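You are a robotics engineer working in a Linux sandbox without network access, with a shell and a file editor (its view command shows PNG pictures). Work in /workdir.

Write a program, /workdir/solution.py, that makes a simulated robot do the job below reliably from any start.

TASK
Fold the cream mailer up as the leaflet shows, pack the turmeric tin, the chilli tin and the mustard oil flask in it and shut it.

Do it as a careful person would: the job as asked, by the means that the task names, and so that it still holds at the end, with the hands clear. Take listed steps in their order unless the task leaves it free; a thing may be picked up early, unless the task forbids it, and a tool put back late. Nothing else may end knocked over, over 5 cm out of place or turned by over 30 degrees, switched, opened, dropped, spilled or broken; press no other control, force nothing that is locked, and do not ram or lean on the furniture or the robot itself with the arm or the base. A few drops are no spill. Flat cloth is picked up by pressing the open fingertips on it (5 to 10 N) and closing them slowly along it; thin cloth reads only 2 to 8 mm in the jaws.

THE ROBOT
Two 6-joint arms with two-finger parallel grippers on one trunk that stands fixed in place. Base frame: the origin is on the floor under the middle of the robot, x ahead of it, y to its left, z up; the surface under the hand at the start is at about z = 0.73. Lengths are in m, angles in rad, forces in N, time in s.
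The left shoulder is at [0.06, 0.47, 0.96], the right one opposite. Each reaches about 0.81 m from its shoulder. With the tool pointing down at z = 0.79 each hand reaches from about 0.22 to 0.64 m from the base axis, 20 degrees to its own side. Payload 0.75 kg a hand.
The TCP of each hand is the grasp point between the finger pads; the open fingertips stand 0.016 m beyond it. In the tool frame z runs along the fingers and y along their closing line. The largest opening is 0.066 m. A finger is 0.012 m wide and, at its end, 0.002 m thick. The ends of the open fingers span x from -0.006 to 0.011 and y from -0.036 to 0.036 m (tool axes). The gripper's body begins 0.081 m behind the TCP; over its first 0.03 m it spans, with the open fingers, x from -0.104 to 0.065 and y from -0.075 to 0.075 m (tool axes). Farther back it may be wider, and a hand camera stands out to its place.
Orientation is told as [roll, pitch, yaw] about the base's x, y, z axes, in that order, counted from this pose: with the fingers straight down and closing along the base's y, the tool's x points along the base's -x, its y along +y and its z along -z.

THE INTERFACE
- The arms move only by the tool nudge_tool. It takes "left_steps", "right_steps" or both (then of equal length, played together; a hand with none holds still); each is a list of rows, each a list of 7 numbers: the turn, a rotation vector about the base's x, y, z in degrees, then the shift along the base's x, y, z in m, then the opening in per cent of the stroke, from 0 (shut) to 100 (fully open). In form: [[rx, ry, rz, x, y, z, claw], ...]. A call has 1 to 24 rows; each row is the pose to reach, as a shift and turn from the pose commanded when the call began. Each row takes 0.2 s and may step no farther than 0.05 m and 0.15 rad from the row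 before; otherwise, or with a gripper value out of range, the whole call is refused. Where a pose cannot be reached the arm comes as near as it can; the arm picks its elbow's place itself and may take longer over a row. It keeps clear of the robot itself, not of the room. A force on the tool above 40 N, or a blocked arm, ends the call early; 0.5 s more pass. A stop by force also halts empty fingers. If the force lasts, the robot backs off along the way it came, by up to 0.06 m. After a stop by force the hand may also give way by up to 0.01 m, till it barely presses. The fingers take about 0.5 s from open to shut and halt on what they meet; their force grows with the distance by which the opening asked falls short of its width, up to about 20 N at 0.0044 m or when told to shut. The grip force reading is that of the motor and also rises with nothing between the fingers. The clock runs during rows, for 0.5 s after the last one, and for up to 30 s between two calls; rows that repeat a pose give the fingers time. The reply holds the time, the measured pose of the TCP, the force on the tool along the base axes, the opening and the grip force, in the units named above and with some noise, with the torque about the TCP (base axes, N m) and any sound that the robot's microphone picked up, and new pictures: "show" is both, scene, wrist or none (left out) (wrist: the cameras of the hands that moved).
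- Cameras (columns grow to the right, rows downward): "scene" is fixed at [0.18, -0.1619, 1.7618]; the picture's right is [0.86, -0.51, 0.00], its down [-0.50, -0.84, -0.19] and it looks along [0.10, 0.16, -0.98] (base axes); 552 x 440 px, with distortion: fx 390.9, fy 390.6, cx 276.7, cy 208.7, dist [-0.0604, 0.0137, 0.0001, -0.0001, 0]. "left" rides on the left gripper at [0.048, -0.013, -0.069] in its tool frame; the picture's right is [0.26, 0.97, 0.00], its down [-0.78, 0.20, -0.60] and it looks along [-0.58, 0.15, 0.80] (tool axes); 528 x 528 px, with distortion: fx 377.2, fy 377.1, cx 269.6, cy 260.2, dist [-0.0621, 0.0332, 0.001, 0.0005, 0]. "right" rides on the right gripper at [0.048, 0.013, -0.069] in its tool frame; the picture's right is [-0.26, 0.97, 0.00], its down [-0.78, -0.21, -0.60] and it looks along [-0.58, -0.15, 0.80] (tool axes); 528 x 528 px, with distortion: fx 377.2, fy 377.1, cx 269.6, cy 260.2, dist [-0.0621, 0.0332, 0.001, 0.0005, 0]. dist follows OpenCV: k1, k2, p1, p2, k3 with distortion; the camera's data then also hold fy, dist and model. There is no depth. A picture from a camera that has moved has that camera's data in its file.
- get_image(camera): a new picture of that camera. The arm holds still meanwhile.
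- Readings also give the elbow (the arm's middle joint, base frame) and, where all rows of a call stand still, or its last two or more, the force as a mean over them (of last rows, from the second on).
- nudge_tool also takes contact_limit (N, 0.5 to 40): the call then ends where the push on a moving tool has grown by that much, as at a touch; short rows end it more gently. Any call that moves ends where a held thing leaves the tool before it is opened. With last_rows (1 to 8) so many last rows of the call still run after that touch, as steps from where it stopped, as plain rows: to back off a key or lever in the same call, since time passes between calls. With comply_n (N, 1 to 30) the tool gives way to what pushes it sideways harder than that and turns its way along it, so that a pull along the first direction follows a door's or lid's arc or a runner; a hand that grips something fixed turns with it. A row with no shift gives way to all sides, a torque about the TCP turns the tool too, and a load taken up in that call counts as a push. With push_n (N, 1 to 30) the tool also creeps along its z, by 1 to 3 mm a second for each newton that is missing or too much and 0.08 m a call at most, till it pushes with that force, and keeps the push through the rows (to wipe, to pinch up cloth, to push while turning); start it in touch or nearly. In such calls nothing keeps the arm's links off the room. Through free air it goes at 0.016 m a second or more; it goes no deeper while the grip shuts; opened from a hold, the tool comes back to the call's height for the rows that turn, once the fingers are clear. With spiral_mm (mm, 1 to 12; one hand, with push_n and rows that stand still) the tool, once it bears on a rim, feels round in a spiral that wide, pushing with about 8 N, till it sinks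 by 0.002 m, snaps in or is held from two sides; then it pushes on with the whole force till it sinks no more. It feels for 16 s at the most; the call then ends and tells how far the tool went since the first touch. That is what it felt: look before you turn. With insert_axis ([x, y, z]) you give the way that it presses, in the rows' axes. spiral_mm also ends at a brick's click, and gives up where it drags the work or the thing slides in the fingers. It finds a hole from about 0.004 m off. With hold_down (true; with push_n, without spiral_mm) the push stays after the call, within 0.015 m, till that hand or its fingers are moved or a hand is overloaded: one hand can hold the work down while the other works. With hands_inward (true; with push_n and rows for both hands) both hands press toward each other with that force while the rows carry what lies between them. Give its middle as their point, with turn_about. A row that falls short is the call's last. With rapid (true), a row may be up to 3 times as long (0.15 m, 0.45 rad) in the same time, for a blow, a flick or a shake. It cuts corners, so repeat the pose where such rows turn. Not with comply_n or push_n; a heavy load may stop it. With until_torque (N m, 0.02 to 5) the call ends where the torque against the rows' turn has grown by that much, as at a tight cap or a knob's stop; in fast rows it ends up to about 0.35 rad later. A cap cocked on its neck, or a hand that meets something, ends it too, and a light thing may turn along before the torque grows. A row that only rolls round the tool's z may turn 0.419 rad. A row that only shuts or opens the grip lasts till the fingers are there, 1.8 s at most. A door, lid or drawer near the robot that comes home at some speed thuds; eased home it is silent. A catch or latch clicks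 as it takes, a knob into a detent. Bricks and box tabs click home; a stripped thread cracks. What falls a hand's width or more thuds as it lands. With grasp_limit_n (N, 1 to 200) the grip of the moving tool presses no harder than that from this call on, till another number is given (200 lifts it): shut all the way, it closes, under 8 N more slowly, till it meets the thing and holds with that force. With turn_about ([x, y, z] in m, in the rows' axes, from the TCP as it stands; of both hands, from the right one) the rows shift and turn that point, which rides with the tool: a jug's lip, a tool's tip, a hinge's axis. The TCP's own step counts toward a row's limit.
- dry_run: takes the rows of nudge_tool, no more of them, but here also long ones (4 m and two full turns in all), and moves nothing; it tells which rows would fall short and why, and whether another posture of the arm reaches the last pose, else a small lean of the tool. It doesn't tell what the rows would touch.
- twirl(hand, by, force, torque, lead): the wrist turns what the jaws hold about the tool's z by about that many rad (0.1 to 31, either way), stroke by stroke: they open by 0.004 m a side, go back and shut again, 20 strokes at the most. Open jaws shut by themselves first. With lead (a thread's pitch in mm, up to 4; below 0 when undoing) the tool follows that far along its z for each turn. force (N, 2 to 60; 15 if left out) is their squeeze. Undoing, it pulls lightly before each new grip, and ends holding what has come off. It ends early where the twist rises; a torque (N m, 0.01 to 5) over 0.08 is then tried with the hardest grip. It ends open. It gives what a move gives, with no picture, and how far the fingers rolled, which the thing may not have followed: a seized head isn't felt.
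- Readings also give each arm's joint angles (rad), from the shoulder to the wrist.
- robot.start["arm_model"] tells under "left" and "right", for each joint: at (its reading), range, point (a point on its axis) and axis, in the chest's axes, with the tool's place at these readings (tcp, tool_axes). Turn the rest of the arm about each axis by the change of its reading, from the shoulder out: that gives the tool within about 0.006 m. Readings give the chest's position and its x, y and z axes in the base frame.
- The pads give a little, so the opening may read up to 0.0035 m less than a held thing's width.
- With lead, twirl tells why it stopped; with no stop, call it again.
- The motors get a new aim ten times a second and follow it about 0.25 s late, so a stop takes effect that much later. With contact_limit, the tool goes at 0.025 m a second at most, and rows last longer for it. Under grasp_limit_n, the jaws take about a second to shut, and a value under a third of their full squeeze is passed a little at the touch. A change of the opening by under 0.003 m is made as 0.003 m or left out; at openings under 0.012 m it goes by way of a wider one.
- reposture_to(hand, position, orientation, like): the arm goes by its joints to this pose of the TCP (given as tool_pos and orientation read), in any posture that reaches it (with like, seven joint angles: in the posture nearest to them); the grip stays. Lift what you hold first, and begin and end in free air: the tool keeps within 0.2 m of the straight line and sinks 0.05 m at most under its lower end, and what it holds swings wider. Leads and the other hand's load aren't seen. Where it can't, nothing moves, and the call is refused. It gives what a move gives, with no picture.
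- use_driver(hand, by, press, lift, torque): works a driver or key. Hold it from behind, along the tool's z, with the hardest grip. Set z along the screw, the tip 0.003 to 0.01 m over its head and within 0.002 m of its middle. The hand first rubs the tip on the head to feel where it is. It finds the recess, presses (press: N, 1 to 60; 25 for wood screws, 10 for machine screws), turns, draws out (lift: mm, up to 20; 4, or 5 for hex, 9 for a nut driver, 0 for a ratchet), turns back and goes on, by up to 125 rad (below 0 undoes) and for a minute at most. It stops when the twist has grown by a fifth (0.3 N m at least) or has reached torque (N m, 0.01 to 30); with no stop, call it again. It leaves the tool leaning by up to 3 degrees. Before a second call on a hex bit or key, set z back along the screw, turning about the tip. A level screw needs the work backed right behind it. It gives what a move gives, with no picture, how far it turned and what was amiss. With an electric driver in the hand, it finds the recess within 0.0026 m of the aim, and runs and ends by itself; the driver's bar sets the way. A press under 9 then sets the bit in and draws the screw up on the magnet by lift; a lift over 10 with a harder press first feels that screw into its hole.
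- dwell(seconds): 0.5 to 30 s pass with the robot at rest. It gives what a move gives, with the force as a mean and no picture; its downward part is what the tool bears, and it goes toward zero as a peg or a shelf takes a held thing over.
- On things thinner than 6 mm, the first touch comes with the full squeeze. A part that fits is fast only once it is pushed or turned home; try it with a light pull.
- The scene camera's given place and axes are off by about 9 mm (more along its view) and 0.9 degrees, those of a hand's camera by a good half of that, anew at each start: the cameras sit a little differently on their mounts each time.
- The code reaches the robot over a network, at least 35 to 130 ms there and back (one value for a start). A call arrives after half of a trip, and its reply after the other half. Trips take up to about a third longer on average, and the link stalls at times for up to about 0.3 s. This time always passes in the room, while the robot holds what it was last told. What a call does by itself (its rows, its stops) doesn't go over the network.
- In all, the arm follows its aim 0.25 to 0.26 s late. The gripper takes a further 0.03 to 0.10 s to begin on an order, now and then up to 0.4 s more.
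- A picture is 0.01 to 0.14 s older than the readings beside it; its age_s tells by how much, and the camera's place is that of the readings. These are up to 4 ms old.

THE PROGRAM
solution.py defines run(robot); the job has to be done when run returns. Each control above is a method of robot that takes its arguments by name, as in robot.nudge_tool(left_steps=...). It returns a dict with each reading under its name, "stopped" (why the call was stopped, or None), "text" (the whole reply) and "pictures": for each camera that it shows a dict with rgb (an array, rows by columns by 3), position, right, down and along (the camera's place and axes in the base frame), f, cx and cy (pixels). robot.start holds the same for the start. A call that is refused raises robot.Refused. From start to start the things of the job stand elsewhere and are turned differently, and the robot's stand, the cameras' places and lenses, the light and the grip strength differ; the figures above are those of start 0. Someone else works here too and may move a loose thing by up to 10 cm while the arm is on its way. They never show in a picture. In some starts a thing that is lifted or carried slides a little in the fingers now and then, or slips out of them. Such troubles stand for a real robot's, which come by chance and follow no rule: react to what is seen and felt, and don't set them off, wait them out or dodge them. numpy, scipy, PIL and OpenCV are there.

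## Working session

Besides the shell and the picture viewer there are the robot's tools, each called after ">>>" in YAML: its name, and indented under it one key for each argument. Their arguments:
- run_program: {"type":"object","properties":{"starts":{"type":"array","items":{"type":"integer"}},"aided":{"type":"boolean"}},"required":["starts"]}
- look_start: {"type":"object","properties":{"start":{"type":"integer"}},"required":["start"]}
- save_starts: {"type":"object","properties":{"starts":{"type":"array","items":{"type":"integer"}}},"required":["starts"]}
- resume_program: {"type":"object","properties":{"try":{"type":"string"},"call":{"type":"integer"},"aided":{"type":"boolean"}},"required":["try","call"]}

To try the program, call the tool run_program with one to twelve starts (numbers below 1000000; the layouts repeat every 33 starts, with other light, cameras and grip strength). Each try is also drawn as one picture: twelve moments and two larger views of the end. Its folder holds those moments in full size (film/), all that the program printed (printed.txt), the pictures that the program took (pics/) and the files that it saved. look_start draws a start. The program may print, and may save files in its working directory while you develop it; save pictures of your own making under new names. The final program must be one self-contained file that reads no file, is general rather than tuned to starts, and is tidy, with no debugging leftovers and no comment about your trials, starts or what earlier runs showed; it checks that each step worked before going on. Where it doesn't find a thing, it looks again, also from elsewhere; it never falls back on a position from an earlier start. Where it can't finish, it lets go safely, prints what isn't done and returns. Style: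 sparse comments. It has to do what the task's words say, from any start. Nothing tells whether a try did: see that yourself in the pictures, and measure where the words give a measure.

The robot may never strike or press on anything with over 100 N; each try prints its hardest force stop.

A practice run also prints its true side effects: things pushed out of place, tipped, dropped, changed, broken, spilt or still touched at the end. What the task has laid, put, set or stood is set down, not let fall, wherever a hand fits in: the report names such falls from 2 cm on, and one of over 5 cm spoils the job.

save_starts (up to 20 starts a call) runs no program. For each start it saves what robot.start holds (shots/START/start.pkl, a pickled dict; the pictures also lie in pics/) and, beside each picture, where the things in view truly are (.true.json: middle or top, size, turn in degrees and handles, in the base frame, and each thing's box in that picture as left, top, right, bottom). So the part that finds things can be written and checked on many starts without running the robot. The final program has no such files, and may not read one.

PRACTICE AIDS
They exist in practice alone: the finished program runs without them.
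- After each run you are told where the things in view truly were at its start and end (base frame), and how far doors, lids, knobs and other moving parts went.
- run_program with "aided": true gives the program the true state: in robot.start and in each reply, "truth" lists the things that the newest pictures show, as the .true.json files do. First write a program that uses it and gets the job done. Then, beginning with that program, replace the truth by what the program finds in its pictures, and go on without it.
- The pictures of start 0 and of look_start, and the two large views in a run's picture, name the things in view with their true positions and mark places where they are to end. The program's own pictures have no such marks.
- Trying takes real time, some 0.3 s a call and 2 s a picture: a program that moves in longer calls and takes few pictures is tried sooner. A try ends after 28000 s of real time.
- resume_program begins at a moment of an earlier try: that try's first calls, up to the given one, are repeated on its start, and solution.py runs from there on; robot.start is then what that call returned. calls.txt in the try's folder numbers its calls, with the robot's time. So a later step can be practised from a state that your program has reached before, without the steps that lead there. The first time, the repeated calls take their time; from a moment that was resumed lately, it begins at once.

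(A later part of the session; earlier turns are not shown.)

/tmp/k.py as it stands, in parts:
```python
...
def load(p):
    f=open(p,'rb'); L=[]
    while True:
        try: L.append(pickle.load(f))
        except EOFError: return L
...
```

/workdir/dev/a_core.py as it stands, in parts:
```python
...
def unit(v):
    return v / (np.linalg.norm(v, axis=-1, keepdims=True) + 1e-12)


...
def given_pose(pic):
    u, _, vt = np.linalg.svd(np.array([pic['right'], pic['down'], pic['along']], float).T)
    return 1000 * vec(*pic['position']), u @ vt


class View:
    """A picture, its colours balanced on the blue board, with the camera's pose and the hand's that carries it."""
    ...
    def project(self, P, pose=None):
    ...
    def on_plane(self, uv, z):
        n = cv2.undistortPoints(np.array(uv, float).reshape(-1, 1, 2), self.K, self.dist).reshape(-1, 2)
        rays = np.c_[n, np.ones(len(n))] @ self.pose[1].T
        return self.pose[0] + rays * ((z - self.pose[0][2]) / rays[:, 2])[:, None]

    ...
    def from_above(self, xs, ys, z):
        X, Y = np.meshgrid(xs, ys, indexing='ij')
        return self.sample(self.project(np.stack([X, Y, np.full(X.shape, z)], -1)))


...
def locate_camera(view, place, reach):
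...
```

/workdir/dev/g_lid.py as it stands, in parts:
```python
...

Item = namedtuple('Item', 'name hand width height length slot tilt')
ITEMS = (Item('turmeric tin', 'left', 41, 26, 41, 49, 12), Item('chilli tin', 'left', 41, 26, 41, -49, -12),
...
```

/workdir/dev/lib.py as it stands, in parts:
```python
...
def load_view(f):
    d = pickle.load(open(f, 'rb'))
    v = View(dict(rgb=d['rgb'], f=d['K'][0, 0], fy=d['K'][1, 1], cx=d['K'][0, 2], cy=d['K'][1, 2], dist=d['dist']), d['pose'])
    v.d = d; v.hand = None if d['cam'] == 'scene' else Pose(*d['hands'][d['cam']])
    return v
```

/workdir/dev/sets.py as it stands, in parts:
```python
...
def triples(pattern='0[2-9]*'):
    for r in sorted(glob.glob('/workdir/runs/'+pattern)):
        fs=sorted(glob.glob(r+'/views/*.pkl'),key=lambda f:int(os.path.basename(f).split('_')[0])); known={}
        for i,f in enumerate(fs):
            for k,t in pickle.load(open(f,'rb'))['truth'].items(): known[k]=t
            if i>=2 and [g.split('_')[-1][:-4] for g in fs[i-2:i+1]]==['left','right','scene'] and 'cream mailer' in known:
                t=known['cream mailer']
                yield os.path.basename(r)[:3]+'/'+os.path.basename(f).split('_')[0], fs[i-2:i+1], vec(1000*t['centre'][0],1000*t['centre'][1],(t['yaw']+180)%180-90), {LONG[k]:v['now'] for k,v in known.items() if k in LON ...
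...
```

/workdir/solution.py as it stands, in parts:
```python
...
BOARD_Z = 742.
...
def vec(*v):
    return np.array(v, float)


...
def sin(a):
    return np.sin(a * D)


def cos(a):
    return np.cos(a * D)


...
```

View /tmp/a.png

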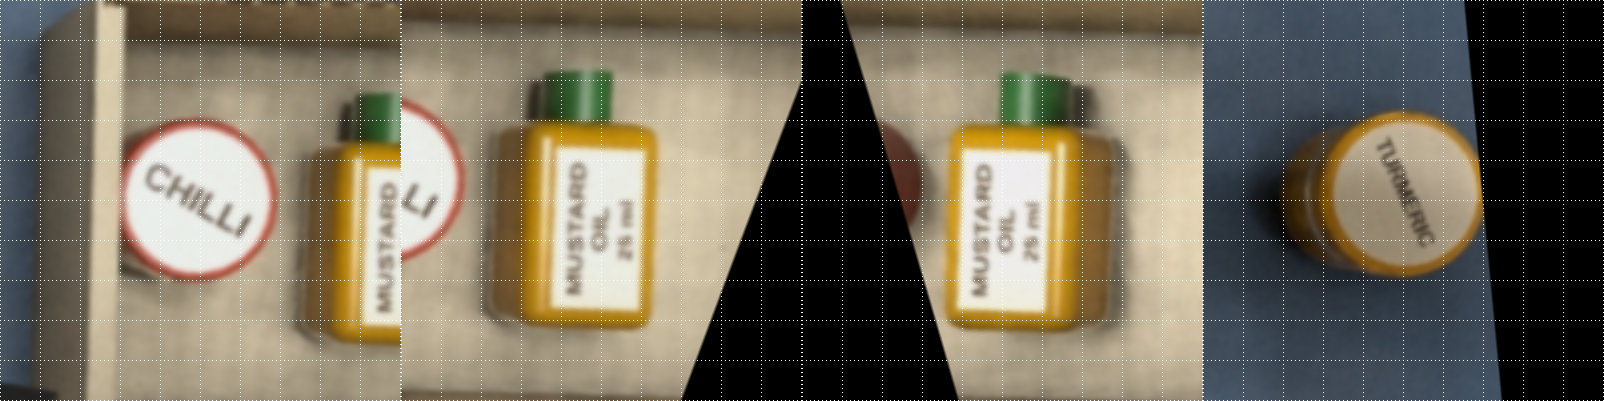

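```bash
cd /workdir; cat > dev/e_items.py <<'E'


# ---------------------------------------------------------------- seeing the tins and the flask

Item = namedtuple('Item', 'name hand width height slot roll')
TURMERIC = Item('turmeric tin', 'left', 41, 26, 50, 12)
CHILLI = Item('chilli tin', 'left', 41, 26, -50, -12)
FLASK = Item('mustard oil flask', 'right', 34, 21, 0, 0)
ITEMS = TURMERIC, CHILLI, FLASK
Spot = namedtuple('Spot', 'centre yaw quality')


def read_label(top, outline):
    """The item whose white label a patch in the top view is, its middle, the way that its cap points, and how well it fits."""
    hull = cv2.convexHull(outline)
    area, moments = cv2.contourArea(hull), cv2.moments(hull)
    middle = vec(moments['m10'], moments['m01']) / area
    rim = outline[:, 0] - middle

    def colour(points):
        points = (middle + points).astype(np.float32)
        r, g, b = np.median(cv2.remap(top, points[None, :, 0], points[None, :, 1], cv2.INTER_LINEAR)[0], axis=0)
        return (r - g) / (r + 20), (g - b) / (r + 20), (g - max(r, b)) / (g + 20)

    red, yellow, _ = colour(rim + 2 * unit(rim))
    radius = np.linalg.norm(hull[:, 0] - middle, axis=1)
    if radius.std() < .9 and cv2.contourArea(outline) > .8 * area and max(red, yellow) > .15:
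        misfit = radius.std() + abs(np.sqrt(area / np.pi) - 17.7) / 2
        return CHILLI if red > 1.3 * yellow else TURMERIC, middle, 0, 1 / (1 + misfit)
    _, sides, angle = cv2.minAreaRect(hull)
    angle += 90 * (sides[1] > sides[0])
    misfit = np.abs(np.sort(sides) - [22, 40.5]).max()
    if misfit < 5 and area > .85 * np.prod(sides) and yellow > .15:
        ways = [vec(cos(a), sin(a)) for a in (angle, angle + 180)]
        green = [colour(way * np.arange(30, 37.)[:, None])[2] for way in ways]
        if max(green) > .06:
            way = ways[np.argmax(green)]
            return FLASK, middle + 7 * way, np.arctan2(way[0], way[1]) / D, 1 / (1 + misfit / 2)
    return None


def find_items(view, bounds):
    """The items that a view shows within the bounds (x, y), by name."""
    level = BOARD_Z + 24
    xs, ys = (np.arange(*b) for b in bounds)
    top, found = view.from_above(xs, ys, level), {}
    for threshold in (65, 85, 110, 140, 175):
        outlines, tree = cv2.findContours((top.min(-1) > threshold).astype(np.uint8), cv2.RETR_CCOMP, cv2.CHAIN_APPROX_NONE)
        for outline, (_, _, _, parent) in zip(outlines, tree[0] if outlines else []):
            label = read_label(top, outline) if parent < 0 and 600 < cv2.contourArea(outline) < 1350 else None
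            if label and (label[0] not in found or label[3] > found[label[0]].quality):
                item, (j, i), yaw, quality = label
                pixel = view.project(vec(xs[0] + i, ys[0] + j, level))
                found[item] = Spot(view.on_plane(pixel, BOARD_Z + item.height)[0, :2], yaw, quality)
    return found
E
python3 - <<'E'
s=open('/workdir/dev/g_lid.py').read()
a=s.index("Item = namedtuple"); b=s.index("LID = ")
open('/workdir/dev/g_lid.py','w').write(s[:a]+s[b:])
E
cat > /tmp/i3.py <<'E'
for f in ('lib','sets'): exec(open(f'/workdir/dev/{f}.py').read())
import json,time
B=((180,760),(-640,520))
for n in range(33):
    st=pickle.load(open(f'/workdir/shots/{n}/start.pkl','rb')); T={}; out=[]
    for f in glob.glob(f'/workdir/shots/{n}/pics/*.true.json'):
        tr=json.load(open(f)); tr=tr if isinstance(tr,list) else tr['things']
        for x in tr: T[x['name']]=x
    place=vec(*(1000*vec(*T['cream mailer']['centre'][:2])),0)
    for c in ('scene','left','right'):
        pic=st['pictures'][c]; v=View(pic,given_pose(pic)); s=locate_camera(v,place,60)
        if s is not None: v.pose=s[0]
        t0=time.time(); F=find_items(v,B)
        out.append(c[0].upper()+('' if s is not None else '?')+': '+' '.join(f"{it.name[0]}{np.linalg.norm(sp.centre-1000*vec(*T[it.name]['centre'][:2])):.0f}"+(f"/{(sp.yaw-T[it.name]['yaw']+180)%360-180:.0f}" if it is FLASK else '')+f'({sp.quality:.1f})' for it,sp in F.items()))
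    print(n,' | '.join(out))
print(time.time()-t0)
for n,fs,p,fo in triples('0[45][09]*'):
    out=[]
    for f in fs:
        v=load_view(f); T=v.d['truth']; F=find_items(v,B)
        out.append(' '.join(f"{it.name[0]}{(sp.centre-1000*vec(*T[it.name]['centre'][:2])-[-2.3,1.3]).round(1) if it.name in T else '??'}"+(f"/{(sp.yaw-T[it.name]['yaw']+180)%360-180:.0f}" if it is FLASK and it.name in T else '')+f'({sp.quality:.1f})' for it,sp in F.items()))
    print(n,' | '.join(out))
E
python3 /tmp/i3.py
```

```text
0 S: m1/-1(0.6) | L: c1(0.8) t1(0.9) | R: m0/-0(0.7)
1 S: m0/0(0.5) c0(0.8) | L: t0(0.8) c1(0.7) | R: m0/0(0.6) t641(0.4)
2 S: m0/-1(0.6) c0(0.7) | L: c2(0.7) t1(0.8) | R: m0/-1(0.8)
3 S: m0/1(0.5) c0(0.7) t0(0.7) | L: c0(0.9) | R?: m10/-3(0.7)
4 S: m0/-0(0.7) c1(0.7) | L: t2(0.7) c1(0.8) | R: m0/-1(0.7)
5 S: c0(0.7) | L: t0(0.8) c0(0.8) | R?: m9/2(0.8)
6 S: m1/0(0.9) c0(0.7) t0(0.7) | L: c1(0.7) t0(0.8) | R: 
7 S: m0/0(0.7) c1(0.9) t0(0.9) | L: c1(0.7) t1(0.7) | R: m1/-0(0.8)
8 S: m1/-1(0.7) c0(0.9) t0(0.6) | L: t0(0.8) c0(0.8) | R?: m10/-3(0.8)
9 S: t1(0.6) | L?: t5(0.8) c6(0.8) | R: m0/0(0.8)
10 S: c0(0.6) | L: c1(0.8) | R: m0/0(0.8)
11 S: m1/0(0.7) | L: c0(0.8) t0(0.9) | R: m0/-0(0.8)
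12 S: t1(0.7) c0(0.6) | L: t0(0.8) c0(0.8) | R: m0/0(0.8)
13 S: m1/-1(0.8) c1(0.6) t1(0.8) | L: t1(0.9) | R: m0/0(0.8)
14 S: c1(0.6) | L: t0(0.8) c0(0.8) | R: m0/0(0.7) t582(0.5)
15 S:  | L: c0(0.8) | R: m0/1(0.6)
16 S: m1/1(0.7) c0(0.7) | L: t0(0.8) c1(0.8) | R: m0/1(0.8)
17 S: m1/-1(0.7) c0(0.8) | L: t0(0.8) c0(0.7) | R: m0/0(0.8)
18 S: m1/-0(0.6) c1(0.8) t1(0.7) | L: c1(0.9) t0(0.8) | R: m0/0(0.9)
19 S: m0/-0(0.8) t0(0.8) | L: c2(0.9) | R: m0/-1(0.7)
20 S: m0/-1(0.6) t1(0.6) | L: t2(0.8) c2(0.8) | R: 
21 S: c0(0.7) | L: c1(0.8) t2(0.8) | R: m0/-1(0.6)
22 S:  | L?: c13(0.8) | R: m0/0(0.8)
23 S: m1/-0(0.6) | L: t0(0.8) | R: 
24 S: m1/-0(0.7) c0(0.8) | L: c1(0.7) t0(0.8) | R: m0/-0(0.8)
25 S: t1(0.7) | L: c1(0.8) t1(0.8) | R: m0/1(0.7)
26 S: m0/-0(0.5) | L: t1(0.8) c2(0.9) | R: 
27 S: c1(0.8) | L: c0(0.8) t1(0.8) | R: 
28 S: m0/-1(0.7) | L: t0(0.8) c0(0.8) | R: 
29 S: m1/-1(0.7) c1(0.7) t0(0.6) | L: c2(0.8) t0(0.7) | R: m1/0(0.8)
30 S: m0/-0(0.8) c1(0.8) t1(0.6) | L: t1(0.8) c2(0.8) | R: m0/-1(0.8)
31 S: c1(0.7) m1/-1(0.6) | L: t1(0.8) c1(0.8) | R: m0/1(0.7)
32 S: m0/0(0.4) | L: t1(0.8) c1(0.8) | R: m0/0(0.6)
0.1702718734741211
040/179 t[-1.5 -0.1](0.6) |  | 
040/205  |  | 
049/261  | c[-0.1  0.4](0.9) | t[-1.9 -0.2](0.7)
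049/284 m[ 0.3 -0.6]/-0(0.7) | m[-0.1  0.4]/2(0.6) c[-0.1  0.2](0.9) | m[-0.2  0.5]/-0(0.8) t[-2.1  0.6](0.5) c[0.3 0.4](0.6)
050/302 m[-0.7 -0.4]/1(0.6) | m[-0.7  0.1]/1(0.4) c[-0.1 -0.4](0.9) | m[-1.9  0.3]/1(0.5) t[-2.  -0.2](0.7) c[-0.1  0.2](0.7)
050/325 m[-0.2 -0.8]/-1(0.7) | m[-0.1  0.4]/-1(0.7) c[0.8 0.2](0.9) | t[-2.3 -0.6](0.7) m[-1.1  0.1]/2(0.4) c[0.6 0.4](0.7)
050/348 m[-1.6 -1.6]/1(0.6) | m[-1.1  0.2]/1(0.5) c[-0.1  0.8](0.9) | t[-1.9 -0.4](0.7) m[-1.8 -0.2]/3(0.5) c[-0.   1.2](0.7)
```

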